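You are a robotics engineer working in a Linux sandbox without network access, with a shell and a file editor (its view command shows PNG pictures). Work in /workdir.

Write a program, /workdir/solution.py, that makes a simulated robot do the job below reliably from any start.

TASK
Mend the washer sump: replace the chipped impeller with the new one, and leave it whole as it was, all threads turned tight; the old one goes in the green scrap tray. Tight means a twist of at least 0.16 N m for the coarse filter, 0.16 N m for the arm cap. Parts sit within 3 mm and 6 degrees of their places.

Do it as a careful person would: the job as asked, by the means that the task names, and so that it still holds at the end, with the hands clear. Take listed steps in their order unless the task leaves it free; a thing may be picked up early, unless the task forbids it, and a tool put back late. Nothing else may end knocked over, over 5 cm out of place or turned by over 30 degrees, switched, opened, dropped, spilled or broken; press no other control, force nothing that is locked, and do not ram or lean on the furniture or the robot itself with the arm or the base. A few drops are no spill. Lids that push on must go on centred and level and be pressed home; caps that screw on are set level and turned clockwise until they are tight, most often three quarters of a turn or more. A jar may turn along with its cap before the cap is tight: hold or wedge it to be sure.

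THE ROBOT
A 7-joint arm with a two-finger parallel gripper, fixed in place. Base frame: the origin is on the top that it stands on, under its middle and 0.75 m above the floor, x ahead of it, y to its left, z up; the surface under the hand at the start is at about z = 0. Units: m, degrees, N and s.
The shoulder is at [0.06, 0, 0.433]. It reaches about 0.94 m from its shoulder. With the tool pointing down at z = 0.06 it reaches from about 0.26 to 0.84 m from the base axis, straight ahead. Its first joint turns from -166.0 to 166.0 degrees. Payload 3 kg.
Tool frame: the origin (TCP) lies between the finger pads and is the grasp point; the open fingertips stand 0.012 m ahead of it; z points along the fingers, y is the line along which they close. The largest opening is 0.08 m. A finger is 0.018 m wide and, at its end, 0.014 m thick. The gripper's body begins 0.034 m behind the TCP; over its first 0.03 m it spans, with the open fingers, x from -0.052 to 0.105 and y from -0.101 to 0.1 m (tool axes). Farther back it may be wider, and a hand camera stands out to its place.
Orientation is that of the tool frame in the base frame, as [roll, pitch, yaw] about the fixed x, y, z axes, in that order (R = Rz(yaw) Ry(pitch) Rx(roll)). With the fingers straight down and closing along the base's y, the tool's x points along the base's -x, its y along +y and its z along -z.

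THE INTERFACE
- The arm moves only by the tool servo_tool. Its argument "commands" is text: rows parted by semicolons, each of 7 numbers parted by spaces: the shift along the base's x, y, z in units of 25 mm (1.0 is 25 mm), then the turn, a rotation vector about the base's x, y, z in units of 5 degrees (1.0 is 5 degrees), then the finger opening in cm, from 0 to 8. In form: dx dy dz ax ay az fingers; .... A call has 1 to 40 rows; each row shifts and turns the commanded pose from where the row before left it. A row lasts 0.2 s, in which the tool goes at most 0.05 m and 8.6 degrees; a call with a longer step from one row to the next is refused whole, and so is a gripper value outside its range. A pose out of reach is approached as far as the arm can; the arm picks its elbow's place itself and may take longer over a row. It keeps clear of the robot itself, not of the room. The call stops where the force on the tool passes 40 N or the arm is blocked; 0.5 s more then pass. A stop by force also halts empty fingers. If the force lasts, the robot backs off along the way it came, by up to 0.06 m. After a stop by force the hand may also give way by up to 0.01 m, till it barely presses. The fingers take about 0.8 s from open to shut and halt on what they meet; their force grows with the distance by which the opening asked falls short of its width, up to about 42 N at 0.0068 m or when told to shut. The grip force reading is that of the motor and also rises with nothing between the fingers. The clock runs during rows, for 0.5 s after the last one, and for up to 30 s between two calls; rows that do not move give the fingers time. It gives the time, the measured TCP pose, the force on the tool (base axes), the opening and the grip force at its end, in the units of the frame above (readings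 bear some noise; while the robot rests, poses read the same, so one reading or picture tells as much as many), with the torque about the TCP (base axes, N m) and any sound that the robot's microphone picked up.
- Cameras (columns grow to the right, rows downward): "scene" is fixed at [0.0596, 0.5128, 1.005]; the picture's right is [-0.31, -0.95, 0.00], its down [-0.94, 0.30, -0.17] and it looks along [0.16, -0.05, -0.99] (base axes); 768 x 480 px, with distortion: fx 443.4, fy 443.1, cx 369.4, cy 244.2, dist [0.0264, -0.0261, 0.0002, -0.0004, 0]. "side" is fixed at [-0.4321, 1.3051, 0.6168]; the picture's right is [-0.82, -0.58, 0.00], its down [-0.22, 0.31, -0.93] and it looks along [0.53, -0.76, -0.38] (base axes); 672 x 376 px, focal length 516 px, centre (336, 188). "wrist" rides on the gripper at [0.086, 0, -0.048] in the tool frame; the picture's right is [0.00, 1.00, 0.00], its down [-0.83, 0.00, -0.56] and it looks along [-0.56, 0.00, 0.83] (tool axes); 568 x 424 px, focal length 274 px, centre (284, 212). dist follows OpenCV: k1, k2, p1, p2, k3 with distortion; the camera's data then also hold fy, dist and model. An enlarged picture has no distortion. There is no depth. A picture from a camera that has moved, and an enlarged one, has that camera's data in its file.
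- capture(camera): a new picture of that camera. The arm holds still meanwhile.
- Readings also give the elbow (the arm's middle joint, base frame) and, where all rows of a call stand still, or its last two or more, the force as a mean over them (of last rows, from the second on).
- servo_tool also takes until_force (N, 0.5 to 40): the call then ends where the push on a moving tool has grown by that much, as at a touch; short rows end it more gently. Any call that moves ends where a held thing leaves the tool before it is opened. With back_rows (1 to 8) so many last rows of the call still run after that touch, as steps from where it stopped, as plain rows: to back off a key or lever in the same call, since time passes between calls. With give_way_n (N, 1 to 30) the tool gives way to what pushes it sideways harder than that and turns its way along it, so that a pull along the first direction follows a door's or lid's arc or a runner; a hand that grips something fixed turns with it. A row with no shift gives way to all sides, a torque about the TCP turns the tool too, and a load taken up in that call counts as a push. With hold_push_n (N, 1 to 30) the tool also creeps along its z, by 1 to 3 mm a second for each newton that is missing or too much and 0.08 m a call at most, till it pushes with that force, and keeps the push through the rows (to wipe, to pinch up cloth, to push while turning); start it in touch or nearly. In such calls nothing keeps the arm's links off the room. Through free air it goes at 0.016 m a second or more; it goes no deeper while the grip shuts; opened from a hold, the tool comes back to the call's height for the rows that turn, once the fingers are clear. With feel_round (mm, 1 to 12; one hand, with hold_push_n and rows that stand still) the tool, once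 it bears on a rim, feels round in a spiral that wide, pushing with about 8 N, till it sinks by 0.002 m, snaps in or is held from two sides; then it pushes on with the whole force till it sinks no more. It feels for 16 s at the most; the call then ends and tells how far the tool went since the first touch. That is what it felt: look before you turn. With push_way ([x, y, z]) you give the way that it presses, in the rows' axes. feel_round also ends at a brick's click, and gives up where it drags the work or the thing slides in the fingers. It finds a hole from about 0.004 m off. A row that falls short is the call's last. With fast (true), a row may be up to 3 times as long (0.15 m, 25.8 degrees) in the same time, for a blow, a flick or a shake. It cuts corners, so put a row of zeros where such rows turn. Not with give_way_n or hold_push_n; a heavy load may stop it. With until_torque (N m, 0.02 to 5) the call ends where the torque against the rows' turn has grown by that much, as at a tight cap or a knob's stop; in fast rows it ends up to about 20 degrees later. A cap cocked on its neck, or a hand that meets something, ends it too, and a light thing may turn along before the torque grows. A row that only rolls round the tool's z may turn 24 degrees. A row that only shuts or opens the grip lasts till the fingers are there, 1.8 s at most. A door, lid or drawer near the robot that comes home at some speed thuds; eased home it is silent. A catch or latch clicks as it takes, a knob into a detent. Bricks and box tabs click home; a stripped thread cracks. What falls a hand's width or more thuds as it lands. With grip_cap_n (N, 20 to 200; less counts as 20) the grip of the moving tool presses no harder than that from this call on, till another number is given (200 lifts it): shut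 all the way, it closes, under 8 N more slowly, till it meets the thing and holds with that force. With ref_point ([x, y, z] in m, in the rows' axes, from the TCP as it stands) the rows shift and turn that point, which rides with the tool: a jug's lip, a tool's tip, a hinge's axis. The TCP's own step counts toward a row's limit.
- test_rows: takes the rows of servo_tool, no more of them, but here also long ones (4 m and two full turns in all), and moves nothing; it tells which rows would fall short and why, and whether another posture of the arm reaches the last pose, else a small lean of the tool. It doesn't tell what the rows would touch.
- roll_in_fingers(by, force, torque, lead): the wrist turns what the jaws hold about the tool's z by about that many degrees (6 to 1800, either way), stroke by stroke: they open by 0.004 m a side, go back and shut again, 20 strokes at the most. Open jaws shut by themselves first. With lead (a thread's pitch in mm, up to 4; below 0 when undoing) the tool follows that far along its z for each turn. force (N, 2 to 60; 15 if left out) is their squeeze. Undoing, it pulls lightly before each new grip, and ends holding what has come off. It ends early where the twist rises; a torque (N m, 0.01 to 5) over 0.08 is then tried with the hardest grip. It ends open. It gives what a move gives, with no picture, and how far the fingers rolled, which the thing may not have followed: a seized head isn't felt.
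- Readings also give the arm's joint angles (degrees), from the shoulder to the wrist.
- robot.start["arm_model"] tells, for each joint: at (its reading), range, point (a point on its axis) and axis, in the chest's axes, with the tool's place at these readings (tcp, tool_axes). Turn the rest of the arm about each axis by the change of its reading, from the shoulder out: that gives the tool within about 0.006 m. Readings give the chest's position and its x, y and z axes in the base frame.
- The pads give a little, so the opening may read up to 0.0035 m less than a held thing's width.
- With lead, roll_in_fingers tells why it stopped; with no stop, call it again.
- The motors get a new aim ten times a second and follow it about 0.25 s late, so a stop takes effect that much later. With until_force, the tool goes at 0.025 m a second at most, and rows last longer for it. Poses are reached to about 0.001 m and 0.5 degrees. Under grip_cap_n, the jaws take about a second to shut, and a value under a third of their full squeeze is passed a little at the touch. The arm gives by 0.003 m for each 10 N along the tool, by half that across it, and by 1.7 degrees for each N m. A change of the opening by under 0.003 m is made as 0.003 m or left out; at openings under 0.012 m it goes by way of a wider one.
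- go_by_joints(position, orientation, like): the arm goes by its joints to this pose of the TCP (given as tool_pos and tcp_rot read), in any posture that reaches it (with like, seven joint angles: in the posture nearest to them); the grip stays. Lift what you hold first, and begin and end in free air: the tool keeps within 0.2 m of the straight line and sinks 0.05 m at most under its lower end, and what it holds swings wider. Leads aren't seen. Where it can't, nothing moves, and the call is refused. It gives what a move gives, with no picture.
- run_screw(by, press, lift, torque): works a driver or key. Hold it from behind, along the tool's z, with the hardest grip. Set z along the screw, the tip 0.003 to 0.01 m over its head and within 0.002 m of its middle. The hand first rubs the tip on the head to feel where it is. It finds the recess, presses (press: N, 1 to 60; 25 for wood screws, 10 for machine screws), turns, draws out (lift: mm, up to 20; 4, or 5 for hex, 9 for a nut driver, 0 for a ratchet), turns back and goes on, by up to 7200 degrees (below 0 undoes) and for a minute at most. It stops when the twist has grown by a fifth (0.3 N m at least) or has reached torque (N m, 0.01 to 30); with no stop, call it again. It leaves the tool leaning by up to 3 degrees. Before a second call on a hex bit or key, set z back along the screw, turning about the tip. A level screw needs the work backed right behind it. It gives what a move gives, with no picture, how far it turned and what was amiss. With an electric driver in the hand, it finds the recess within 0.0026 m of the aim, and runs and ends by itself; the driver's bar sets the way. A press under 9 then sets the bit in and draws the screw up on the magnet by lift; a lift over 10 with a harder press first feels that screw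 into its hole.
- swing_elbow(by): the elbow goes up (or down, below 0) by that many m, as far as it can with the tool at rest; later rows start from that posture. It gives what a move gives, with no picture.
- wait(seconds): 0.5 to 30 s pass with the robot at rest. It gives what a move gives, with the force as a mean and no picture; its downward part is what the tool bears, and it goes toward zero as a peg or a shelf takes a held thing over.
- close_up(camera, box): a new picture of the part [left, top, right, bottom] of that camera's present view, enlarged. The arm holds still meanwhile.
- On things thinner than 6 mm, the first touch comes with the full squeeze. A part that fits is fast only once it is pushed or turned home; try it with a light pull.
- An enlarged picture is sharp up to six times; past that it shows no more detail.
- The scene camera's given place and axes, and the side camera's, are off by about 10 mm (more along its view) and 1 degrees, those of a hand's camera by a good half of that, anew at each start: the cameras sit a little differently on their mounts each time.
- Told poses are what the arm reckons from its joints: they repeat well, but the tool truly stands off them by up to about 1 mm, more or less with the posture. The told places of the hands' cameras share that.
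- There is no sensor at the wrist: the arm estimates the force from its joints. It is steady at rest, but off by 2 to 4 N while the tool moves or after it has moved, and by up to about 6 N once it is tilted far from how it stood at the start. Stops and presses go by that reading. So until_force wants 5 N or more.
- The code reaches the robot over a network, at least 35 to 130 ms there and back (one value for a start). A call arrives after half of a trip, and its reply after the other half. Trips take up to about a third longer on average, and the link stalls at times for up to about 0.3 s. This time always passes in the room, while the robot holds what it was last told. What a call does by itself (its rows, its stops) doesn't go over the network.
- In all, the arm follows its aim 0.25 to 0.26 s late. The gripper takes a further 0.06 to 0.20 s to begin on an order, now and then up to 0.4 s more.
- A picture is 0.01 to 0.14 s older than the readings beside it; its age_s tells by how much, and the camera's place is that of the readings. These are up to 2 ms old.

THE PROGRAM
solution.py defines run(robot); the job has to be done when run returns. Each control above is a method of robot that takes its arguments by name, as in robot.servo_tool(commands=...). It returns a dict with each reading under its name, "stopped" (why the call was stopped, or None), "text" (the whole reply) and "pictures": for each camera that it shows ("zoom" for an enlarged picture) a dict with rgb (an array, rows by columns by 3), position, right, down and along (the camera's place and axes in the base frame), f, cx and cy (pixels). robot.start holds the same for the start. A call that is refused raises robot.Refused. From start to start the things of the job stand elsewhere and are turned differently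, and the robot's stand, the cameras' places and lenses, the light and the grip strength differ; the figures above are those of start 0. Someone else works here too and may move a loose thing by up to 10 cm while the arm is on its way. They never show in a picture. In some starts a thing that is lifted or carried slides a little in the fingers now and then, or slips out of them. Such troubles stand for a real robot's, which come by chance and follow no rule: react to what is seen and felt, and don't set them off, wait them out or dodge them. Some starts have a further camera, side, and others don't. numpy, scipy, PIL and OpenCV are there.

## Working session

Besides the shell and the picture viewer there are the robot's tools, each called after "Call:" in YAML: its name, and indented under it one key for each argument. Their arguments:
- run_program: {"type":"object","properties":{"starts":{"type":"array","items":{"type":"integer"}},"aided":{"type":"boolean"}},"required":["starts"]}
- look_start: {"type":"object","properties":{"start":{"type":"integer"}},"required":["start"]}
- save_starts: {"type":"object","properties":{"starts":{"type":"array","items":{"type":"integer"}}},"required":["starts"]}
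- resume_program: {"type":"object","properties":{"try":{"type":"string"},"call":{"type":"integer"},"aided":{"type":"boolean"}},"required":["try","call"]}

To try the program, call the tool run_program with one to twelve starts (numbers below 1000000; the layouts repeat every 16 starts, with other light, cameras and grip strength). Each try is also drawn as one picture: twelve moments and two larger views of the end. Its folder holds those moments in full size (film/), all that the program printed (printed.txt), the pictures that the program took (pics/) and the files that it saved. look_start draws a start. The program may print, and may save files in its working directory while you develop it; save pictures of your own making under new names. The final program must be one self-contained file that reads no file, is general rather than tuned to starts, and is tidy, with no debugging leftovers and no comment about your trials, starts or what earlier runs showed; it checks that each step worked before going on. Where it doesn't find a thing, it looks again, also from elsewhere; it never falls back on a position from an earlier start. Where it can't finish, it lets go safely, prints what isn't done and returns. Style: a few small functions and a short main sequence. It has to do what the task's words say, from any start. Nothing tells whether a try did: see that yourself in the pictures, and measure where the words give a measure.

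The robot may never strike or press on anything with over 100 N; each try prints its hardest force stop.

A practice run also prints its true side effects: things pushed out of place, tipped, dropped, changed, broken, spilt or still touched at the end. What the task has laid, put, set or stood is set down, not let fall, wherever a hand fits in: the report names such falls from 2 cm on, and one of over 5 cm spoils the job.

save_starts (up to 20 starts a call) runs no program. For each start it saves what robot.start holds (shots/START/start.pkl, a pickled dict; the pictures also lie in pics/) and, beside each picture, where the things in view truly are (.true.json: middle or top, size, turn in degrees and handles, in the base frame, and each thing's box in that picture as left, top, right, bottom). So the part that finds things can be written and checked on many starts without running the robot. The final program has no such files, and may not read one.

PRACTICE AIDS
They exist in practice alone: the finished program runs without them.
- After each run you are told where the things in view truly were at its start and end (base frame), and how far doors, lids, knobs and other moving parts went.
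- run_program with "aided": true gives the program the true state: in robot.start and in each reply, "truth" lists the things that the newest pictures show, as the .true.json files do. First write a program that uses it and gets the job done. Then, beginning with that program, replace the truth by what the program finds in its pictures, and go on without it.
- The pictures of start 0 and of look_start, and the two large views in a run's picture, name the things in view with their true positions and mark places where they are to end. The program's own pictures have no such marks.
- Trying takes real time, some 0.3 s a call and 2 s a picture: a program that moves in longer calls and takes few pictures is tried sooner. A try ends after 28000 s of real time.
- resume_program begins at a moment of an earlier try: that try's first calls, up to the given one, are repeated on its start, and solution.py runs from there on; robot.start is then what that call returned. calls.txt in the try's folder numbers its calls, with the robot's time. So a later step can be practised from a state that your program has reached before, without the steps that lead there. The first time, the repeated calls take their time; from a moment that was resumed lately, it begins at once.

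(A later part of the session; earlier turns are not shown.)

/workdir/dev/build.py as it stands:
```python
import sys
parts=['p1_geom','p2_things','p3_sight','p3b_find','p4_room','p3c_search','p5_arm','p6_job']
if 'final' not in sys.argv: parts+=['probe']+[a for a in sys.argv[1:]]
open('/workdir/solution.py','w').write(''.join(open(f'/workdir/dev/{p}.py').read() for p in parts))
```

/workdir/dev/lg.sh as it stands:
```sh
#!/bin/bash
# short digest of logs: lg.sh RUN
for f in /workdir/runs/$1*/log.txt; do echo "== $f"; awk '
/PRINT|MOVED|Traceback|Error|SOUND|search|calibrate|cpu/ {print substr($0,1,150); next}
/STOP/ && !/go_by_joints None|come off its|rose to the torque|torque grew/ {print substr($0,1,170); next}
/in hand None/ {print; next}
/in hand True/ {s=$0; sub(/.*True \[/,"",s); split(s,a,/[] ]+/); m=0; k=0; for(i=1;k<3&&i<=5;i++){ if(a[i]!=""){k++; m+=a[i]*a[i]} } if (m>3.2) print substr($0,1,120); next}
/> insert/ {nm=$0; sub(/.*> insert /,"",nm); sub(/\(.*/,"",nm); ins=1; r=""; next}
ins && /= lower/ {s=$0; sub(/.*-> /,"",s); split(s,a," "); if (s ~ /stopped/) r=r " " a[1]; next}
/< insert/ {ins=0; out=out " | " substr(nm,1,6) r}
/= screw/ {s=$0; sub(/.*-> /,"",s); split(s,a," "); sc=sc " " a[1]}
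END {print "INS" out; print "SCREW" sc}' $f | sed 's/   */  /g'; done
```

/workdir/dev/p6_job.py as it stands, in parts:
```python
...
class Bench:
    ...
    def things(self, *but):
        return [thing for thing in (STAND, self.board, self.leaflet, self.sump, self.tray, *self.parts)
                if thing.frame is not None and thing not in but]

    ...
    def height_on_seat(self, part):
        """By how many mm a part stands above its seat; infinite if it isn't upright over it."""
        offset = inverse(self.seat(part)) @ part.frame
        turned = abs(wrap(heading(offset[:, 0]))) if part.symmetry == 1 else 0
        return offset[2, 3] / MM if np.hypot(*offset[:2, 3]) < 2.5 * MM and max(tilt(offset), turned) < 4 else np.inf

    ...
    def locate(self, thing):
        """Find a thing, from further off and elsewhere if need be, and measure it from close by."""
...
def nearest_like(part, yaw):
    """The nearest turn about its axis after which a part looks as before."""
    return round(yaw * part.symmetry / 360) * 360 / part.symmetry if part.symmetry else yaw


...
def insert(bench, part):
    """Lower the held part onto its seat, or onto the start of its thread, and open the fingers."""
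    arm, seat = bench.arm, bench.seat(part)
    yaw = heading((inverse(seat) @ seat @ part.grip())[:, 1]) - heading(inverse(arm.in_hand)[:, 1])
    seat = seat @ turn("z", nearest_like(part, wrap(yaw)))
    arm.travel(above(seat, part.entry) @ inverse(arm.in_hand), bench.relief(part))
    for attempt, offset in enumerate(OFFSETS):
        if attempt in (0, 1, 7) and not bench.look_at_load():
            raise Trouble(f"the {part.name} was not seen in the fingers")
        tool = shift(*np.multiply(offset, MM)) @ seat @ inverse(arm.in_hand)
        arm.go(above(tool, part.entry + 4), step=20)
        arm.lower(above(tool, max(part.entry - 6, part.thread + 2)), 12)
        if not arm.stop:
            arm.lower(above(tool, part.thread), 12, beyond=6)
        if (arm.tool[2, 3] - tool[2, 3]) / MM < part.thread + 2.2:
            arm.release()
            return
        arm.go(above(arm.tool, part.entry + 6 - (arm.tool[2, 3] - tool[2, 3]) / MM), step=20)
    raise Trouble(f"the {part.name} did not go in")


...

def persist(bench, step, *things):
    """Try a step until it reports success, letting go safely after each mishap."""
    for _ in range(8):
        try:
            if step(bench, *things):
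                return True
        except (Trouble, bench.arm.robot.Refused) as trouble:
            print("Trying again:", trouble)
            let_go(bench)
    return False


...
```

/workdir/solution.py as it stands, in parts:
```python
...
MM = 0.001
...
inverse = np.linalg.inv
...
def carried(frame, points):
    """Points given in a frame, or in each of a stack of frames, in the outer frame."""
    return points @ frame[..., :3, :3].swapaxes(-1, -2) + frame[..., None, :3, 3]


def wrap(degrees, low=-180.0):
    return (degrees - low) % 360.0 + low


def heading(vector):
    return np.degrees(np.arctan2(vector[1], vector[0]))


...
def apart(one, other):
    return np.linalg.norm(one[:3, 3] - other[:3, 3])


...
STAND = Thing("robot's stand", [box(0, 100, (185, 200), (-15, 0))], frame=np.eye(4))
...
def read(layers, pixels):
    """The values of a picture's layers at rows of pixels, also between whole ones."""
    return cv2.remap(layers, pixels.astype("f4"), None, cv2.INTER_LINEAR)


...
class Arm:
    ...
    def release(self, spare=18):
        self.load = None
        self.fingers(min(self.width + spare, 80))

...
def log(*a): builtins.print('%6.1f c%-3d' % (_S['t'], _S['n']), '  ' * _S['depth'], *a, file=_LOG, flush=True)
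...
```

```bash
cd /workdir/dev && ./lg.sh 023 | grep -v "None ->\|calibrate\|cpu\|is mended"
```

```text
== /workdir/runs/023_start1/log.txt
INS | new im 0.05 | pump c 0.37 | flat s 2.91 -0.58 | fine f -0.50 | coarse 0.52 | bearin -0.71 | spray  0.33 | arm ca -0.58
SCREW -1171.00 -480.00 345.00 1074.00
== /workdir/runs/023_start15/log.txt
 162.2 c32  in hand True [1.7 1.  0.2] [0. 0. 0.]
 367.0 c120  in hand True [-0.7  1.  1.4] [-0. -0.  0.]
INS | new im -0.40 | pump c -0.03 | flat s 2.16 | fine f -0.30 | coarse 0.71 | bearin -0.27 | spray  0.28 | arm ca -0.26
SCREW -1191.00 -481.00 376.00 1087.00
== /workdir/runs/023_start4/log.txt
 651.3 c253  PRINT Trying again: the fingers did not close on the arm cap
 656.4 c256  MOVED arm cap [-340. -270.  8.] [-317. -367.  8.] yaw 1 last seen 640.9
 656.4 c256  = search arm cap(-339.1 -270.3 0.1 y0.0 t0.0) -> (-313.2 -362.5 1.8 y-110.5 t25.1) [6.4s] 
 683.2 c265  in hand True [-4.8  0.5  0.3] [-0. -0. -0.]
INS | new im 0.12 | pump c 0.66 | flat s 0.47 | fine f -1.16 | coarse 0.56 | bearin -0.05 | spray  -0.13 | arm ca 0.17
SCREW -1181.00 -471.00 335.00 1146.00
== /workdir/runs/023_start5/log.txt
 190.1 c45  in hand True [-0.6  0.2  3.7] [-0.  -0.  -2.3]
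INS | new im 0.46 | pump c 0.58 | flat s 0.27 | fine f -0.34 | coarse 0.25 | bearin -0.17 | spray  0.47 | arm ca -0.26
SCREW -1181.00 -481.00 351.00 1087.00
== /workdir/runs/023_start6/log.txt
INS | new im 0.45 | pump c 0.44 | flat s 0.41 | fine f 0.44 | coarse 0.67 | bearin -0.45 | spray  0.20 | arm ca 1.63
SCREW -1191.00 -481.00 350.00 1064.00
== /workdir/runs/023_start7/log.txt
 173.1 c38  MOVED new impeller [-195. -133.  23.] [-170.  -78.  23.] yaw 1 last seen 163.4
 380.7 c131  = search new impeller(-195.4 -131.9 12.4 y-207.6 t0.0) -> (-170.7 -78.0 13.8 y-208.8 t0.4) [11.9s] 
INS | new im 0.08 | pump c 0.43 | flat s 0.11 | fine f -0.80 | coarse 0.09 | bearin -0.90 | spray  -0.44 | arm ca -1.12
SCREW -1181.00 -471.00 335.00 1093.00
== /workdir/runs/023_start8/log.txt
 337.3 c108  in hand True [0.5 0.1 2. ] [-0. -0.  0.]
 384.4 c135  PRINT Trying again: the fingers did not close on the new impeller
 389.0 c138  MOVED new impeller [ -96. -149.  23.] [-149. -137.  23.] yaw 0 last seen 375.3
 389.0 c138  = search new impeller(-97.2 -148.4 12.1 y-183.8 t0.0) -> (-150.4 -135.9 11.9 y56.1 t0.3) [12.4s] 
 676.7 c276  in hand True [ 1.2  0.3 -1.4] [-0. -0. -0.]
INS | new im 4.49 5.09 6.19 0.39 | pump c 0.27 | flat s -0.70 | fine f -0.46 | coarse 0.38 | bearin -0.57 | spray  -0.62 | arm ca -0.17
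SCREW -1181.00 -470.00 361.00 1074.00
== /workdir/runs/023_start9/log.txt
INS | new im -0.16 | pump c 0.31 | flat s 0.05 | fine f -0.92 | coarse 1.02 | bearin -0.21 | spray  -0.51 | arm ca -0.23
SCREW -1181.00 -471.00 335.00 1097.00
```

```bash
cd /workdir/dev && cp ../solution.py /workdir/dev/sol_023.py && python3 - <<'EOF'
s=open('p6_job.py').read()
s=s.replace('''        turned = abs(wrap(heading(offset[:, 0]))) if part.symmetry == 1 else 0
''','''        yaw = heading(offset[:, 0])
        turned = abs(yaw - nearest_like(part, yaw)) if part.symmetry in (1, 2) else 0
''')
s=s.replace("/ MM < part.thread + 2.2:\n            arm.release()","/ MM < part.thread + 1.7 + 0.1 * attempt:\n            arm.release()")
s=s.replace('''def persist(bench, step, *things):
    """Try a step until it reports success, letting go safely after each mishap."""
    for _ in range(8):
        try:
            if step(bench, *things):
''','''def take_stock(bench):
    """Look again for everything that lies about."""
    for thing in bench.things(STAND, bench.board, bench.leaflet, bench.sump, *bench.seated):
        with suppress(Trouble):
            bench.locate(thing)


def persist(bench, step, *things):
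    """Try a step until it reports success, letting go safely after each mishap."""
    for attempt in range(10):
        try:
            if attempt in (3, 6):
                take_stock(bench)
            if step(bench, *things):
''')
open('p6_job.py','w').write(s)
open('drop.py','w').write('''

_RNG = {}
def _hook(robot, name, k):
    b = _S['bench']
    if not _RNG:
        _RNG.update(r=np.random.default_rng(int(robot.start['pictures']['wrist']['rgb'].sum()) + DROP_SEED), seen=set())
    if name != 'servo_tool' or not b.arm.load or len(k) > 1: return k
    rows = k['commands'].split(';'); part = b.arm.load; key = part.name, b.parts[-2].frame is not None and apart(b.parts[-2].frame, b.tray.frame) < .05
    if len(rows) < 7 or key in _RNG['seen']: return k
    _RNG['seen'].add(key)
    if _RNG['r'].random() > DROP_P.get(part.name, DROP_P['']): return k
    r = int(_RNG['r'].integers(0, len(rows) - 3)); w = min(b.arm.width / 10 + 1.0, 8)
    rows = rows[:r] + [' '.join(x.split()[:6] + ['%.2f' % w]) for x in rows[r:r + 1]] + ['0 0 0 0 0 0 %.2f' % w] * 3
    res = robot.r.servo_tool(commands=';'.join(rows[:40])); _S['n'] += 1
    log('DROPPED', part.name, 'row', r, 'tool', np.round(carried(inverse(b.site), np.array(res['tool_pos']))[0] / MM))
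    return dict(commands='0 0 0.4 0 0 0 %.2f;0 0 0.4 0 0 0 %.2f;0 0 0 0 0 0 0;0 0 0 0 0 0 0' % (w, w))
DROP_SEED, DROP_P = 0, {'': .25}
_run2 = run
def run(robot):
    r = robot.test_rows(commands='0 0 -4 0 0 0 8; 0 0 0 0 12 0 8; 30 0 0 0 0 0 8'); log('TEST', {k: v for k, v in r.items() if k != 'pictures'})
    r = robot.test_rows(commands='0 0 -1 0 0 0 8; 0 0 0 0 1 0 8'); log('TEST', {k: v for k, v in r.items() if k != 'pictures'})
    _run2(robot)
''')
s=open('lg.sh').read().replace("PRINT|","PRINT|DROPPED|"); open('lg.sh','w').write(s)
EOF
python3 build.py drop
```

```text
(no output)
```

Call:
run_program:
  starts: [10,11,12,13,14,16,17,18]
  aided: true

```text
start 10: the program ran to its end; ended at 1022 s after 349 calls; force stops 0; side effects: none; picture: runs/024_start10/film.png
truly, at the start (base frame, m): new impeller middle [0.514, 0.309, 0.025], turned 18.0 degrees; flat sieve middle [0.472, 0.019, 0.08], turned -135.0 degrees; fine filter middle [0.443, 0.042, 0.053], turned -135.0 degrees; bearing ring middle [0.418, -0.035, 0.085], turned -135.0 degrees; spray arm middle [0.418, -0.035, 0.107], turned -135.0 degrees; coarse filter middle [0.443, 0.042, 0.06], turned -135.0 degrees; arm cap middle [0.418, -0.035, 0.125], turned -135.0 degrees; scrap tray top [0.666, 0.178, 0.016], turned -135.0 degrees; washer sump middle [0.472, 0.019, 0.07], turned -135.0 degrees; green scrap tray middle [0.666, 0.178, 0.023], turned -135.0 degrees; dishwasher sump board middle [0.521, -0.031, 0.006], turned -135.0 degrees; leaflet middle [0.632, -0.141, 0.145], turned -135.0 degrees
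truly, at the end (base frame, m): new impeller middle [0.522, 0.068, 0.033], turned -15.0 degrees; flat sieve middle [0.471, 0.018, 0.08], turned -135.0 degrees; fine filter middle [0.442, 0.04, 0.053], turned -136.0 degrees; bearing ring middle [0.417, -0.036, 0.085], turned -136.0 degrees; spray arm middle [0.417, -0.036, 0.107], turned -135.0 degrees; coarse filter middle [0.442, 0.041, 0.06], turned -8.0 degrees; arm cap middle [0.416, -0.035, 0.125], turned -34.0 degrees; chipped impeller middle [0.645, 0.159, 0.029], turned -135.0 degrees; scrap tray top [0.666, 0.178, 0.016], turned -135.0 degrees; green scrap tray middle [0.666, 0.178, 0.023], turned -135.0 degrees; washer sump middle [0.47, 0.018, 0.07], turned -135.0 degrees; dishwasher sump board middle [0.521, -0.031, 0.006], turned -135.0 degrees; leaflet middle [0.633, -0.141, 0.145], turned -135.0 degrees; red tea towel middle [0.774, 0.461, 0.032], its own corners [[0.833, 0.586, 0.001], [0.742, 0.453, 0.001], [0.771, 0.39, 0.007], [0.833, 0.496, 0.065]], 14% lying open
162 Trying again: the arm cap slipped out of the fingers
405 Trying again: the chipped impeller slipped out of the fingers
536 Trying again: the fingers did not close on the pump cover
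593 Trying again: the flat sieve slipped out of the fingers
691 Trying again: the coarse filter slipped out of the fingers
723 Trying again: the arm did not arrive ()
1022 The sump is mended.

start 11: the program ran to its end; ended at 1023 s after 340 calls; force stops 0; side effects: none; picture: runs/024_start11/film.png
truly, at the start (base frame, m): new impeller middle [0.535, 0.306, 0.025], turned 67.0 degrees; flat sieve middle [0.472, 0.019, 0.08], turned -135.0 degrees; fine filter middle [0.443, 0.042, 0.053], turned -135.0 degrees; bearing ring middle [0.418, -0.035, 0.085], turned -135.0 degrees; spray arm middle [0.418, -0.035, 0.107], turned -135.0 degrees; coarse filter middle [0.443, 0.042, 0.06], turned -135.0 degrees; arm cap middle [0.418, -0.035, 0.125], turned -135.0 degrees; scrap tray top [0.666, 0.178, 0.016], turned -135.0 degrees; leaflet middle [0.632, -0.141, 0.145], turned -135.0 degrees; washer sump middle [0.472, 0.019, 0.07], turned -135.0 degrees; dishwasher sump board middle [0.521, -0.031, 0.006], turned -135.0 degrees
truly, at the end (base frame, m): new impeller middle [0.521, 0.068, 0.033], turned 45.0 degrees; flat sieve middle [0.47, 0.018, 0.08], turned -135.0 degrees; fine filter middle [0.442, 0.041, 0.053], turned -137.0 degrees; bearing ring middle [0.416, -0.035, 0.085], turned -165.0 degrees; spray arm middle [0.416, -0.035, 0.107], turned -135.0 degrees; coarse filter middle [0.442, 0.041, 0.06], turned 45.0 degrees; arm cap middle [0.416, -0.035, 0.125], turned 41.0 degrees; chipped impeller middle [0.673, 0.18, 0.028], turned -12.0 degrees; scrap tray top [0.666, 0.178, 0.016], turned -135.0 degrees; green scrap tray middle [0.666, 0.178, 0.023], turned -135.0 degrees; washer sump middle [0.47, 0.018, 0.07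], turned -136.0 degrees; dishwasher sump board middle [0.521, -0.031, 0.006], turned -135.0 degrees; leaflet middle [0.632, -0.141, 0.145], turned -135.0 degrees; red tea towel middle [0.774, 0.461, 0.032], its own corners [[0.833, 0.586, 0.001], [0.742, 0.453, 0.001], [0.771, 0.39, 0.007], [0.833, 0.496, 0.065]], 14% lying open
386 Trying again: the chipped impeller slipped out of the fingers
613 Trying again: the flat sieve slipped out of the fingers
671 Trying again: the fine filter slipped out of the fingers
868 Trying again: the arm cap slipped out of the fingers
1023 The sump is mended.

start 12: the program ran to its end; ended at 569 s after 223 calls; force stops 3, the hardest at 42 N; side effects: dw sump was pushed out of place; picture: runs/024_start12/film.png
truly, at the start (base frame, m): new impeller middle [0.543, 0.189, 0.025], turned 175.0 degrees; flat sieve middle [0.472, 0.019, 0.08], turned -135.0 degrees; fine filter middle [0.443, 0.042, 0.053], turned -135.0 degrees; bearing ring middle [0.418, -0.035, 0.085], turned -135.0 degrees; spray arm middle [0.418, -0.035, 0.107], turned -135.0 degrees; coarse filter middle [0.443, 0.042, 0.06], turned -135.0 degrees; arm cap middle [0.418, -0.035, 0.125], turned -135.0 degrees; scrap tray top [0.666, 0.178, 0.016], turned -135.0 degrees; leaflet middle [0.632, -0.141, 0.145], turned -135.0 degrees; washer sump middle [0.472, 0.019, 0.07], turned -135.0 degrees; dishwasher sump board middle [0.521, -0.031, 0.006], turned -135.0 degrees
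truly, at the end (base frame, m): new impeller middle [0.542, 0.192, 0.025], turned 171.0 degrees; flat sieve middle [0.31, -0.202, 0.024], turned -75.0 degrees; fine filter middle [0.346, 0.275, 0.029], turned -142.0 degrees; bearing ring middle [0.473, 0.401, 0.013], turned -136.0 degrees; spray arm middle [0.352, 0.422, 0.009], turned -135.0 degrees; pump cover middle [0.429, 0.134, 0.048], turned -74.0 degrees; coarse filter middle [0.415, 0.345, 0.036], turned 46.0 degrees; arm cap middle [0.522, 0.451, 0.009], turned 47.0 degrees; chipped impeller middle [0.452, 0.15, 0.033], turned -111.0 degrees; scrap tray top [0.666, 0.178, 0.016], turned -135.0 degrees; washer sump middle [0.424, 0.083, 0.07], turned -112.0 degrees; dishwasher sump board middle [0.521, -0.03, 0.006], turned -135.0 degrees; green scrap tray middle [0.666, 0.178, 0.023], turned -135.0 degrees; leaflet middle [0.632, -0.141, 0.145], turned -135.0 degrees
215 Trying again: the bearing ring slipped out of the fingers
238 Trying again: the fingers did not close on the bearing ring
349 Trying again: the fine filter slipped out of the fingers
426 Trying again: the pump cover slipped out of the fingers
455 Trying again: the arm did not arrive (stopped in row 14: the force on the tool passed its limit at 42 N (the readings are from after the stop); the commanded pose is now the measured one)
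474 Trying again: there is no room to take the pump cover
509 Trying again: there is no room to take the pump cover
513 Trying again: there is no room to take the pump cover
516 Trying again: there is no room to take the pump cover
550 Trying again: there is no room to take the pump cover
554 Trying again: there is no room to take the pump cover
558 Trying again: there is no room to take the pump cover
562 Trying again: there is no room to take the pump cover
569 Not done: take off the pump cover; put the chipped impeller in the tray; fit the new impeller; fit the pump cover; fit the flat sieve; fit the fine filter; fit the coarse filter; fit the bearing ring; fit the spray arm; fit the arm cap; see that the chipped impeller is still in the tray

start 13: the program ran to its end; ended at 846 s after 311 calls; force stops 0; side effects: none; picture: runs/024_start13/film.png
truly, at the start (base frame, m): new impeller middle [0.458, 0.226, 0.025], turned 101.0 degrees; flat sieve middle [0.472, 0.019, 0.08], turned -135.0 degrees; fine filter middle [0.443, 0.042, 0.053], turned -135.0 degrees; bearing ring middle [0.418, -0.035, 0.085], turned -135.0 degrees; spray arm middle [0.418, -0.035, 0.107], turned -135.0 degrees; coarse filter middle [0.443, 0.042, 0.06], turned -135.0 degrees; arm cap middle [0.418, -0.035, 0.125], turned -135.0 degrees; scrap tray top [0.666, 0.178, 0.016], turned -135.0 degrees; washer sump middle [0.472, 0.019, 0.07], turned -135.0 degrees
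truly, at the end (base frame, m): new impeller middle [0.522, 0.07, 0.033], turned 104.0 degrees; flat sieve middle [0.471, 0.019, 0.08], turned -136.0 degrees; fine filter middle [0.443, 0.042, 0.053], turned -136.0 degrees; bearing ring middle [0.417, -0.034, 0.085], turned -165.0 degrees; spray arm middle [0.417, -0.034, 0.107], turned -136.0 degrees; coarse filter middle [0.443, 0.042, 0.06], turned 43.0 degrees; arm cap middle [0.417, -0.034, 0.125], turned 127.0 degrees; chipped impeller middle [0.666, 0.178, 0.029], turned -136.0 degrees; scrap tray top [0.666, 0.178, 0.016], turned -135.0 degrees; green scrap tray middle [0.666, 0.178, 0.023], turned -135.0 degrees; washer sump middle [0.471, 0.019, 0.07], turned -136.0 degrees; dishwasher sump board middle [0.521, -0.031, 0.006], turned -135.0 degrees; leaflet middle [0.632, -0.141, 0.145], turned -135.0 degrees; red tea towel middle [0.774, 0.461, 0.032], its own corners [[0.833, 0.586, 0.001], [0.742, 0.453, 0.001], [0.771, 0.39, 0.007], [0.833, 0.496, 0.065]], 14% lying open
165 Trying again: the arm cap slipped out of the fingers
321 Trying again: the fine filter slipped out of the fingers
709 Trying again: the arm cap slipped out of the fingers
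846 The sump is mended.

start 14: the program ran to its end; ended at 783 s after 316 calls; force stops 0; side effects: none; picture: runs/024_start14/film.png
truly, at the start (base frame, m): new impeller middle [0.167, 0.566, 0.025], turned -18.0 degrees; flat sieve middle [0.32, 0.347, 0.08], turned -90.0 degrees; fine filter middle [0.284, 0.343, 0.053], turned -90.0 degrees; bearing ring middle [0.32, 0.271, 0.085], turned -90.0 degrees; spray arm middle [0.32, 0.271, 0.107], turned -90.0 degrees; coarse filter middle [0.284, 0.343, 0.06], turned -90.0 degrees; arm cap middle [0.32, 0.271, 0.125], turned -90.0 degrees; scrap tray top [0.345, 0.597, 0.016], turned -90.0 degrees; leaflet middle [0.547, 0.347, 0.145], turned -90.0 degrees; dishwasher sump board middle [0.39, 0.347, 0.006], turned -90.0 degrees; washer sump middle [0.32, 0.347, 0.07], turned -90.0 degrees
truly, at the end (base frame, m): new impeller middle [0.32, 0.419, 0.033], turned -30.0 degrees; flat sieve middle [0.351, 0.067, 0.024], turned -90.0 degrees; fine filter middle [0.05, 0.437, 0.029], turned -90.0 degrees; bearing ring middle [0.049, 0.616, 0.013], turned -90.0 degrees; spray arm middle [-0.049, 0.548, 0.009], turned -90.0 degrees; pump cover middle [0.15, 0.398, 0.032], turned 10.0 degrees; coarse filter middle [0.049, 0.536, 0.036], turned -43.0 degrees; arm cap middle [0.05, 0.688, 0.009], turned 77.0 degrees; chipped impeller middle [0.346, 0.58, 0.029], turned -90.0 degrees; scrap tray top [0.345, 0.597, 0.016], turned -90.0 degrees; washer sump middle [0.32, 0.347, 0.07], turned -90.0 degrees; dishwasher sump board middle [0.39, 0.347, 0.006], turned -90.0 degrees; green scrap tray middle [0.345, 0.597, 0.023], turned -90.0 degrees
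278 Trying again: the coarse filter slipped out of the fingers
315 Trying again: the arm did not arrive ()
395 Trying again: the flat sieve slipped out of the fingers
445 Trying again: the pump cover slipped out of the fingers
498 Trying again: the chipped impeller slipped out of the fingers
562 Trying again: the pump cover slipped out of the fingers
600 Trying again: the arm did not arrive ()
662 Trying again: the arm did not arrive ()
705 Trying again: the arm did not arrive ()
776 Trying again: the arm did not arrive ()
779 Trying again: the arm did not arrive ()
781 Trying again: the arm did not arrive ()
782 Not done: fit the pump cover; fit the flat sieve; fit the fine filter; fit the coarse filter; fit the bearing ring; fit the spray arm; fit the arm cap; see that the chipped impeller is still in the tray

start 16: the program ran to its end; ended at 879 s after 336 calls; force stops 0; side effects: none; picture: runs/024_start16/film.png
truly, at the start (base frame, m): new impeller middle [0.118, 0.57, 0.02], turned -70.0 degrees; flat sieve middle [0.32, 0.347, 0.08], turned -90.0 degrees; fine filter middle [0.284, 0.343, 0.053], turned -90.0 degrees; bearing ring middle [0.32, 0.271, 0.085], turned -90.0 degrees; spray arm middle [0.32, 0.271, 0.107], turned -90.0 degrees; coarse filter middle [0.284, 0.343, 0.06], turned -90.0 degrees; arm cap middle [0.32, 0.271, 0.125], turned -90.0 degrees; scrap tray top [0.285, 0.605, 0.016], turned 160.0 degrees
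truly, at the end (base frame, m): new impeller middle [0.32, 0.419, 0.033], turned -90.0 degrees; flat sieve middle [0.321, 0.347, 0.08], turned -90.0 degrees; fine filter middle [0.285, 0.343, 0.053], turned -90.0 degrees; bearing ring middle [0.32, 0.271, 0.085], turned -120.0 degrees; spray arm middle [0.32, 0.271, 0.107], turned -90.0 degrees; coarse filter middle [0.284, 0.343, 0.06], turned 90.0 degrees; arm cap middle [0.32, 0.271, 0.125], turned 98.0 degrees; chipped impeller middle [0.285, 0.606, 0.029], turned -89.0 degrees; scrap tray top [0.285, 0.605, 0.016], turned 160.0 degrees; green scrap tray middle [0.285, 0.605, 0.023], turned 160.0 degrees; washer sump middle [0.32, 0.347, 0.07], turned -90.0 degrees; red tea towel middle [0.221, 0.874, 0.032], its own corners [[0.174, 1.004, 0.001], [0.203, 0.845, 0.001], [0.269, 0.821, 0.007], [0.238, 0.94, 0.065]], 14% lying open; dishwasher sump board middle [0.39, 0.347, 0.006], turned -90.0 degrees; leaflet middle [0.547, 0.347, 0.145], turned -90.0 degrees
295 Trying again: the fine filter slipped out of the fingers
551 Trying again: the coarse filter slipped out of the fingers
737 Trying again: the fingers did not close on the arm cap
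879 The sump is mended.

start 17: the program ran to its end; ended at 521 s after 195 calls; force stops 0; side effects: none; picture: runs/024_start17/film.png
truly, at the start (base frame, m): new impeller middle [0.226, 0.419, 0.025], turned 60.0 degrees; flat sieve middle [0.32, 0.247, 0.08], turned -90.0 degrees; fine filter middle [0.284, 0.243, 0.053], turned -90.0 degrees; bearing ring middle [0.32, 0.171, 0.085], turned -90.0 degrees; spray arm middle [0.32, 0.171, 0.107], turned -90.0 degrees; coarse filter middle [0.284, 0.243, 0.06], turned -90.0 degrees; arm cap middle [0.32, 0.171, 0.125], turned -90.0 degrees; scrap tray top [0.345, 0.497, 0.016], turned -90.0 degrees; washer sump middle [0.32, 0.247, 0.07], turned -90.0 degrees; leaflet middle [0.547, 0.247, 0.145], turned -90.0 degrees; dishwasher sump board middle [0.39, 0.247, 0.006], turned -90.0 degrees; green scrap tray middle [0.345, 0.497, 0.023], turned -90.0 degrees
truly, at the end (base frame, m): new impeller middle [0.252, 0.497, 0.025], turned 60.0 degrees; flat sieve middle [0.391, 0.064, 0.068], turned -100.0 degrees; fine filter middle [0.144, 0.337, 0.041], turned 102.0 degrees; bearing ring middle [0.049, 0.517, 0.013], turned -91.0 degrees; spray arm middle [-0.05, 0.448, 0.009], turned -90.0 degrees; pump cover middle [0.319, 0.318, 0.046], turned -90.0 degrees; coarse filter middle [0.049, 0.437, 0.036], turned -146.0 degrees; arm cap middle [0.051, 0.587, 0.009], turned 90.0 degrees; scrap tray top [0.345, 0.497, 0.016], turned -90.0 degrees; leaflet middle [0.548, 0.247, 0.145], turned -90.0 degrees; washer sump middle [0.32, 0.246, 0.07], turned -90.0 degrees; dishwasher sump board middle [0.39, 0.247, 0.006], turned -90.0 degrees
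270 Trying again: the coarse filter slipped out of the fingers
324 Trying again: the fine filter slipped out of the fingers
399 Trying again: the flat sieve slipped out of the fingers
410 Trying again: there is no room to take the flat sieve
412 Trying again: there is no room to take the flat sieve
471 Trying again: there is no room to take the flat sieve
474 Trying again: there is no room to take the flat sieve
476 Trying again: there is no room to take the flat sieve
512 Trying again: there is no room to take the flat sieve
514 Trying again: there is no room to take the flat sieve
516 Trying again: there is no room to take the flat sieve
519 Trying again: there is no room to take the flat sieve
521 Not done: take off the flat sieve; take off the pump cover; put the chipped impeller in the tray; fit the new impeller; fit the pump cover; fit the flat sieve; fit the fine filter; fit the coarse filter; fit the bearing ring; fit the spray arm; fit the arm cap; see that the chipped impeller is still in the tray

start 18: the program ran to its end; ended at 939 s after 350 calls; force stops 0; side effects: none; picture: runs/024_start18/film.png
truly, at the start (base frame, m): new impeller middle [0.535, 0.306, 0.025], turned 15.0 degrees; flat sieve middle [0.472, 0.019, 0.08], turned -135.0 degrees; fine filter middle [0.443, 0.042, 0.053], turned -135.0 degrees; bearing ring middle [0.418, -0.035, 0.085], turned -135.0 degrees; spray arm middle [0.418, -0.035, 0.107], turned -135.0 degrees; coarse filter middle [0.443, 0.042, 0.06], turned -135.0 degrees; arm cap middle [0.418, -0.035, 0.125], turned -135.0 degrees; scrap tray top [0.652, 0.197, 0.016], turned 16.0 degrees; leaflet middle [0.632, -0.141, 0.145], turned -135.0 degrees; washer sump middle [0.472, 0.019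, 0.07], turned -135.0 degrees; dishwasher sump board middle [0.521, -0.03, 0.006], turned -135.0 degrees
truly, at the end (base frame, m): new impeller middle [0.521, 0.069, 0.033], turned -16.0 degrees; flat sieve middle [0.471, 0.018, 0.08], turned -135.0 degrees; fine filter middle [0.442, 0.04, 0.053], turned -134.0 degrees; bearing ring middle [0.417, -0.036, 0.085], turned -120.0 degrees; spray arm middle [0.418, -0.037, 0.107], turned -135.0 degrees; coarse filter middle [0.442, 0.04, 0.06], turned 60.0 degrees; arm cap middle [0.417, -0.036, 0.125], turned 132.0 degrees; chipped impeller middle [0.653, 0.196, 0.029], turned -135.0 degrees; scrap tray top [0.652, 0.197, 0.016], turned 17.0 degrees; green scrap tray middle [0.652, 0.197, 0.023], turned 17.0 degrees; washer sump middle [0.471, 0.018, 0.07], turned -135.0 degrees; dishwasher sump board middle [0.521, -0.03, 0.006], turned -135.0 degrees; red tea towel middle [0.774, 0.461, 0.032], its own corners [[0.833, 0.586, 0.001], [0.741, 0.454, 0.001], [0.771, 0.391, 0.007], [0.833, 0.496, 0.065]], 14% lying open; leaflet middle [0.632, -0.141, 0.145], turned -135.0 degrees
167 Trying again: the arm cap slipped out of the fingers
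249 Trying again: the bearing ring slipped out of the fingers
666 Trying again: the bearing ring slipped out of the fingers
703 Trying again: the arm did not arrive ()
939 The sump is mended.
```

```bash
cd /workdir/dev
grep -h TEST ../runs/024_start10/log.txt | cut -c1-900; for s in 10 11 13 16 18; do ./lg.sh 024_start$s | grep -v "None ->\|calibrate\|cpu\|is mended\|slipped\|SCREW"; done | cut -c1-140
```

```text
   0.0 c0    TEST {'stopped': None, 'text': 'would fall short: row 3 (row 3: the arm is stretched; short by 0.624 m and 0.0 degrees; no clear posture reaches the last pose from here)', 'would fall short': 'row 3 (row 3: the arm is stretched; short by 0.624 m and 0.0 degrees; no clear posture reaches the last pose from here)', 'truth': [{'name': 'new impeller', 'centre': [0.514, 0.309, 0.025], 'size': [0.04, 0.04, 0.025], 'yaw': 18.0, 'tilt': 0, 'foot_top_z': [0.012, 0.037]}, {'name': 'flat sieve', 'centre': [0.472, 0.019, 0.08], 'size': [0.237, 0.158, 0.024], 'yaw': -135.0, 'tilt': 0, 'foot_top_z': [0.068, 0.092]}, {'name': 'fine filter', 'centre': [0.443, 0.042, 0.053], 'size': [0.058, 0.058, 0.058], 'yaw': -135.0, 'tilt': 0, 'foot_top_z': [0.024, 0.082]}, {'name': 'bearing ring', 'centre': [0.418, -0.035, 0.085], 'size': [0.038, 0.038, 0.026], 'yaw': -135.0, 'tilt': 0, 'foot_top_z': [0
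   0.0 c0    TEST {'stopped': None, 'text': 'every row is in reach', 'every row is in reach': '', 'truth': [{'name': 'new impeller', 'centre': [0.514, 0.309, 0.025], 'size': [0.04, 0.04, 0.025], 'yaw': 18.0, 'tilt': 0, 'foot_top_z': [0.012, 0.037]}, {'name': 'flat sieve', 'centre': [0.472, 0.019, 0.08], 'size': [0.237, 0.158, 0.024], 'yaw': -135.0, 'tilt': 0, 'foot_top_z': [0.068, 0.092]}, {'name': 'fine filter', 'centre': [0.443, 0.042, 0.053], 'size': [0.058, 0.058, 0.058], 'yaw': -135.0, 'tilt': 0, 'foot_top_z': [0.024, 0.082]}, {'name': 'bearing ring', 'centre': [0.418, -0.035, 0.085], 'size': [0.038, 0.038, 0.026], 'yaw': -135.0, 'tilt': 0, 'foot_top_z': [0.072, 0.098]}, {'name': 'spray arm', 'centre': [0.418, -0.035, 0.107], 'size': [0.296, 0.048, 0.017], 'yaw': -135.0, 'tilt': 0, 'foot_top_z': [0.098, 0.115]}, {'name': 'coarse filter', 'centre': [0.443, 0.042, 0.06], 'size': [0.05
== /workdir/runs/024_start10/log.txt
 157.2 c30  DROPPED arm cap row 5 tool [  8.  -3. 141.]
 175.8 c36  = search arm cap(8.2 -3.8 146.7 y-123.7 t0.6) -> (11.1 -4.3 112.2 y15.1 t1.8) [7.0s] 
 400.4 c132  DROPPED chipped impeller row 6 tool [-235.  25.  75.]
 411.6 c138  = search chipped impeller(-235.5 24.6 69.1 y-0.4 t0.4) -> (-66.8 -141.4 57.9 y17.2 t130.2) [12.5s] 
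 427.0 c140  = search chipped impeller(-66.8 -141.4 57.9 y17.2 t130.2) -> (-49.0 -165.7 68.1 y37.0 t132.3) [13.1s] 
 442.3 c142  = search chipped impeller(-49.0 -165.7 68.1 y37.0 t132.3) -> (-118.4 -80.8 24.2 y-144.4 t90.0) [13.1s] 
 458.5 c144  = search chipped impeller(-118.4 -80.8 24.2 y-144.4 t90.0) -> (-220.8 23.8 17.1 y-240.6 t0.9) [14.0s] 
 477.9 c146  = search chipped impeller(-118.4 -80.8 24.2 y-144.4 t90.0) -> (-220.9 23.9 17.0 y-190.2 t1.9) [13.1s] 
 535.9 c170  PRINT Trying again: the fingers did not close on the pump cover
 540.4 c173  MOVED pump cover [ -50. -148.  32.] [-116. -152.  32.] yaw 0 last seen 526.5
 540.4 c173  = search pump cover(-49.8 -148.3 12.0 y0.0 t0.0) -> (-116.2 -152.6 12.2 y-225.1 t0.2) [5.9s] 
 587.7 c197  DROPPED flat sieve row 5 tool [169.  64. 213.]
 660.7 c230  in hand True [0.2 0.3 1.8] [-0.  0.  0.]
 685.2 c245  DROPPED coarse filter row 10 tool [-22. -52. 165.]
 693.8 c249  = search coarse filter(-22.2 -52.5 113.0 y0.0 t0.2) -> (-100.4 -30.4 89.9 y77.6 t83.6) [8.6s] 
 723.4 c257  PRINT Trying again: the arm did not arrive ()
 743.3 c265  = search coarse filter(-172.2 -254.2 11.2 y-186.2 t19.9) -> (-171.9 -251.1 -2.6 y-225.1 t1.2) [7.6s] 
 766.4 c274  in hand True [ 1.6 -0.2 -0.9] [-0. -0. -0.]
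INS | new im 0.54 | pump c 0.64 | flat s 0.43 | fine f -0.68 | coarse 1.04 | bearin -0.08 | spray  0.17 | arm ca -0.23
== /workdir/runs/024_start11/log.txt
 168.4 c32  in hand True [ 1.7  0.7 -0.1] [-0. -0.  0.]
 381.4 c120  DROPPED chipped impeller row 6 tool [-210.  24.  74.]
 392.6 c126  = search chipped impeller(-210.1 23.7 68.4 y0.2 t0.0) -> (-58.1 -140.3 47.2 y43.6 t125.8) [13.0s] 
 408.5 c128  = search chipped impeller(-58.1 -140.3 47.2 y43.6 t125.8) -> (-180.8 -23.2 37.7 y-7.9 t150.1) [12.0s] 
 423.1 c130  = search chipped impeller(-180.8 -23.2 37.7 y-7.9 t150.1) -> (-121.7 84.5 42.5 y-184.5 t89.6) [13.5s] 
 439.6 c132  = search chipped impeller(-121.7 84.5 42.5 y-184.5 t89.6) -> (-159.2 23.9 36.3 y-221.3 t172.0) [13.9s] 
 459.1 c134  = search chipped impeller(-121.7 84.5 42.5 y-184.5 t89.6) -> (-162.3 21.7 29.9 y-218.2 t176.6) [14.6s] 
 496.1 c143  in hand True [-2.5  0.4  1.3] [ 0.  -0.  0.4]
 507.6 c150  = search chipped impeller(-251.4 17.0 35.3 y76.2 t104.1) -> (-173.9 13.6 39.1 y-125.3 t157.7) [13.1s] 
 523.4 c152  = search chipped impeller(-173.9 13.6 39.1 y-125.3 t157.7) -> (-258.8 18.5 33.3 y79.8 t118.0) [12.3s] 
 609.4 c195  DROPPED flat sieve row 0 tool [248.  65. 125.]
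 666.4 c224  DROPPED fine filter row 1 tool [ -83. -214.  86.]
 674.6 c228  = search fine filter(-83.9 -214.3 45.7 y-0.2 t0.4) -> (-83.6 -222.0 0.4 y15.6 t0.4) [7.4s] 
 863.1 c306  DROPPED arm cap row 7 tool [-196.  -94.  70.]
 872.1 c310  = search arm cap(-195.7 -93.8 75.5 y-0.1 t0.3) -> (-218.5 -102.5 0.1 y-54.8 t4.4) [6.5s] 
 896.4 c319  in hand True [ 7.9  0.9 -8.9] [-0. -0. -0.]
INS | new im 0.42 | pump c 0.03 | flat s -0.59 | fine f 0.70 | coarse 0.51 | bearin -0.26 | spray  0.19 | arm ca -0.69
== /workdir/runs/024_start13/log.txt
 155.4 c30  DROPPED arm cap row 29 tool [-259. -154.  47.]
 170.0 c34  = search arm cap(-259.7 -153.7 52.9 y66.0 t0.2) -> (-254.8 -150.7 15.4 y-223.4 t8.7) [6.0s] 
 191.8 c43  in hand True [ 1.5 -0.1 -2.1] [ 0. -0. -0.]
 315.0 c92  DROPPED fine filter row 9 tool [ -87. -241.  75.]
 324.6 c96  = search fine filter(-87.2 -240.8 34.4 y0.0 t0.2) -> (-88.1 -219.1 1.0 y-224.9 t0.5) [7.7s] 
 504.0 c191  in hand True [-1.3 -0.3  3.7] [0.1 0.3 0. ]
 702.6 c277  DROPPED arm cap row 16 tool [ -5.  -6. 141.]
 712.5 c281  = search arm cap(-4.3 -6.6 146.6 y-210.6 t0.3) -> (-13.9 -9.9 114.1 y-224.9 t3.2) [6.9s] 
INS | new im -0.19 | pump c 0.30 | flat s -0.04 | fine f 1.00 | coarse 0.53 | bearin -0.10 | spray  -0.36 | arm ca 0.89
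== /workdir/runs/024_start16/log.txt
 289.4 c82  DROPPED fine filter row 9 tool [ -87. -242.  77.]
 298.7 c86  = search fine filter(-86.9 -242.1 35.3 y0.0 t0.2) -> (-84.1 -222.2 0.5 y89.9 t0.5) [7.5s] 
 319.1 c95  in hand True [ 1.5  0.7 -0.7] [-0. -0.  0.]
 545.0 c225  DROPPED coarse filter row 10 tool [-23. -52. 166.]
 553.5 c229  = search coarse filter(-23.8 -51.7 113.8 y-0.3 t0.2) -> (3.0 -43.6 74.8 y-268.9 t30.0) [8.2s] 
 563.8 c231  = search coarse filter(3.0 -43.6 74.8 y-268.9 t30.0) -> (-45.2 -67.2 74.4 y89.7 t8.2) [8.3s] 
 737.2 c303  PRINT Trying again: the fingers did not close on the arm cap
 742.1 c306  MOVED arm cap [-341. -270.  9.] [-331. -321.  9.] yaw -4 last seen 727.0
 742.1 c306  = search arm cap(-341.1 -270.1 -0.9 y-0.1 t0.0) -> (-330.9 -320.8 -3.7 y88.9 t5.4) [6.1s] 
INS | new im -0.10 | pump c 0.17 | flat s 0.14 | fine f 1.13 | coarse 0.56 | bearin -0.21 | spray  0.71 | arm ca -0.33
== /workdir/runs/024_start18/log.txt
 158.0 c31  DROPPED arm cap row 27 tool [-240. -134.  65.]
 172.4 c35  = search arm cap(-240.5 -133.8 71.2 y79.6 t0.2) -> (-227.9 -109.7 1.3 y-114.8 t33.9) [6.2s] 
 194.6 c44  in hand None [0. 0. 0.] [-0.  0.  0.]
 241.3 c67  DROPPED bearing ring row 18 tool [-256. -243.  38.]
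 252.8 c71  = search bearing ring(-256.0 -242.7 34.9 y-0.2 t0.1) -> (-251.9 -227.8 1.6 y74.4 t0.4) [6.3s] 
 334.0 c94  in hand True [ 0.6  0.3 -1.9] [-0. -0.  0.]
 528.2 c201  in hand True [-0.7 -0.1  3.3] [ 0.  -0.2 -0.1]
 658.9 c255  DROPPED bearing ring row 16 tool [ 46.  -4. 164.]
 669.4 c259  = search bearing ring(46.6 -4.5 160.5 y47.8 t0.3) -> (84.5 -60.8 89.2 y-160.1 t89.9) [6.2s] 
 694.4 c268  in hand True [ 1.8  0.  -0.6] [-0. -0.  0.]
 702.9 c272  PRINT Trying again: the arm did not arrive ()
 715.1 c278  = search arm cap(-340.4 -270.3 -1.7 y-89.9 t0.0) -> (-338.9 -281.8 -1.2 y-226.0 t8.1) [5.5s] 
 729.8 c284  = search bearing ring(-265.5 -272.5 2.3 y-195.3 t12.9) -> (-266.1 -271.4 0.3 y-44.3 t0.4) [6.6s] 
INS | new im 5.52 0.78 | pump c 0.34 | flat s 3.07 0.93 | fine f -0.94 | coarse 0.83 | bearin -0.23 | spray  0.24 | arm ca -0.32
```

```bash
cd /workdir; ls; ls dev; ls runs | tail -30; wc -l dev/p*.py; cat dev/build.py; cat dev/lg.sh
```

```text
dev
pics
runs
shots
solution.py
start0
aided.py
arm.py
base.py
build.py
cal.py
cal2.py
cal3.npy
cal3.py
collect.py
corr3.npy
data.py
dims.py
dims1.py
dims2.py
dots.py
drop.py
lg.sh
lib.py
m16.py
mont.py
p1_geom.py
p2_things.py
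p3_sight.py
p3a.py
p3b_find.py
p3c_search.py
p4_room.py
p5_arm.py
p6_job.py
probe.py
rect.py
sol_023.py
t1.py
t10.py
t11.py
t12.py
t13.py
t14.py
t2.py
t3.py
t4.py
t5.py
t6.py
t7.py
t8.py
t9.py
v1.py
v2.py
017_start1
017_start2
017_start3
017_start5
017_start6
017_start7
018_start3
019_start3
020_start3
021_start3
022_start0
022_start1
022_start2
022_start5
023_start1
023_start15
023_start4
023_start5
023_start6
023_start7
023_start8
023_start9
024_start10
024_start11
024_start12
024_start13
024_start14
024_start16
024_start17
024_start18
  166 dev/p1_geom.py
   89 dev/p2_things.py
  172 dev/p3_sight.py
   68 dev/p3a.py
  101 dev/p3b_find.py
   73 dev/p3c_search.py
   53 dev/p4_room.py
  151 dev/p5_arm.py
  431 dev/p6_job.py
   82 dev/probe.py
 1386 total
import sys
parts=['p1_geom','p2_things','p3_sight','p3b_find','p4_room','p3c_search','p5_arm','p6_job']
if 'final' not in sys.argv: parts+=['probe']+[a for a in sys.argv[1:]]
open('/workdir/solution.py','w').write(''.join(open(f'/workdir/dev/{p}.py').read() for p in parts))
#!/bin/bash
# short digest of logs: lg.sh RUN
for f in /workdir/runs/$1*/log.txt; do echo "== $f"; awk '
/PRINT|DROPPED|MOVED|Traceback|Error|SOUND|search|calibrate|cpu/ {print substr($0,1,150); next}
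/STOP/ && !/go_by_joints None|come off its|rose to the torque|torque grew/ {print substr($0,1,170); next}
/in hand None/ {print; next}
/in hand True/ {s=$0; sub(/.*True \[/,"",s); split(s,a,/[] ]+/); m=0; k=0; for(i=1;k<3&&i<=5;i++){ if(a[i]!=""){k++; m+=a[i]*a[i]} } if (m>3.2) print substr($0,1,120); next}
/> insert/ {nm=$0; sub(/.*> insert /,"",nm); sub(/\(.*/,"",nm); ins=1; r=""; next}
ins && /= lower/ {s=$0; sub(/.*-> /,"",s); split(s,a," "); if (s ~ /stopped/) r=r " " a[1]; next}
/< insert/ {ins=0; out=out " | " substr(nm,1,6) r}
/= screw/ {s=$0; sub(/.*-> /,"",s); split(s,a," "); sc=sc " " a[1]}
END {print "INS" out; print "SCREW" sc}' $f | sed 's/   */  /g'; done
```

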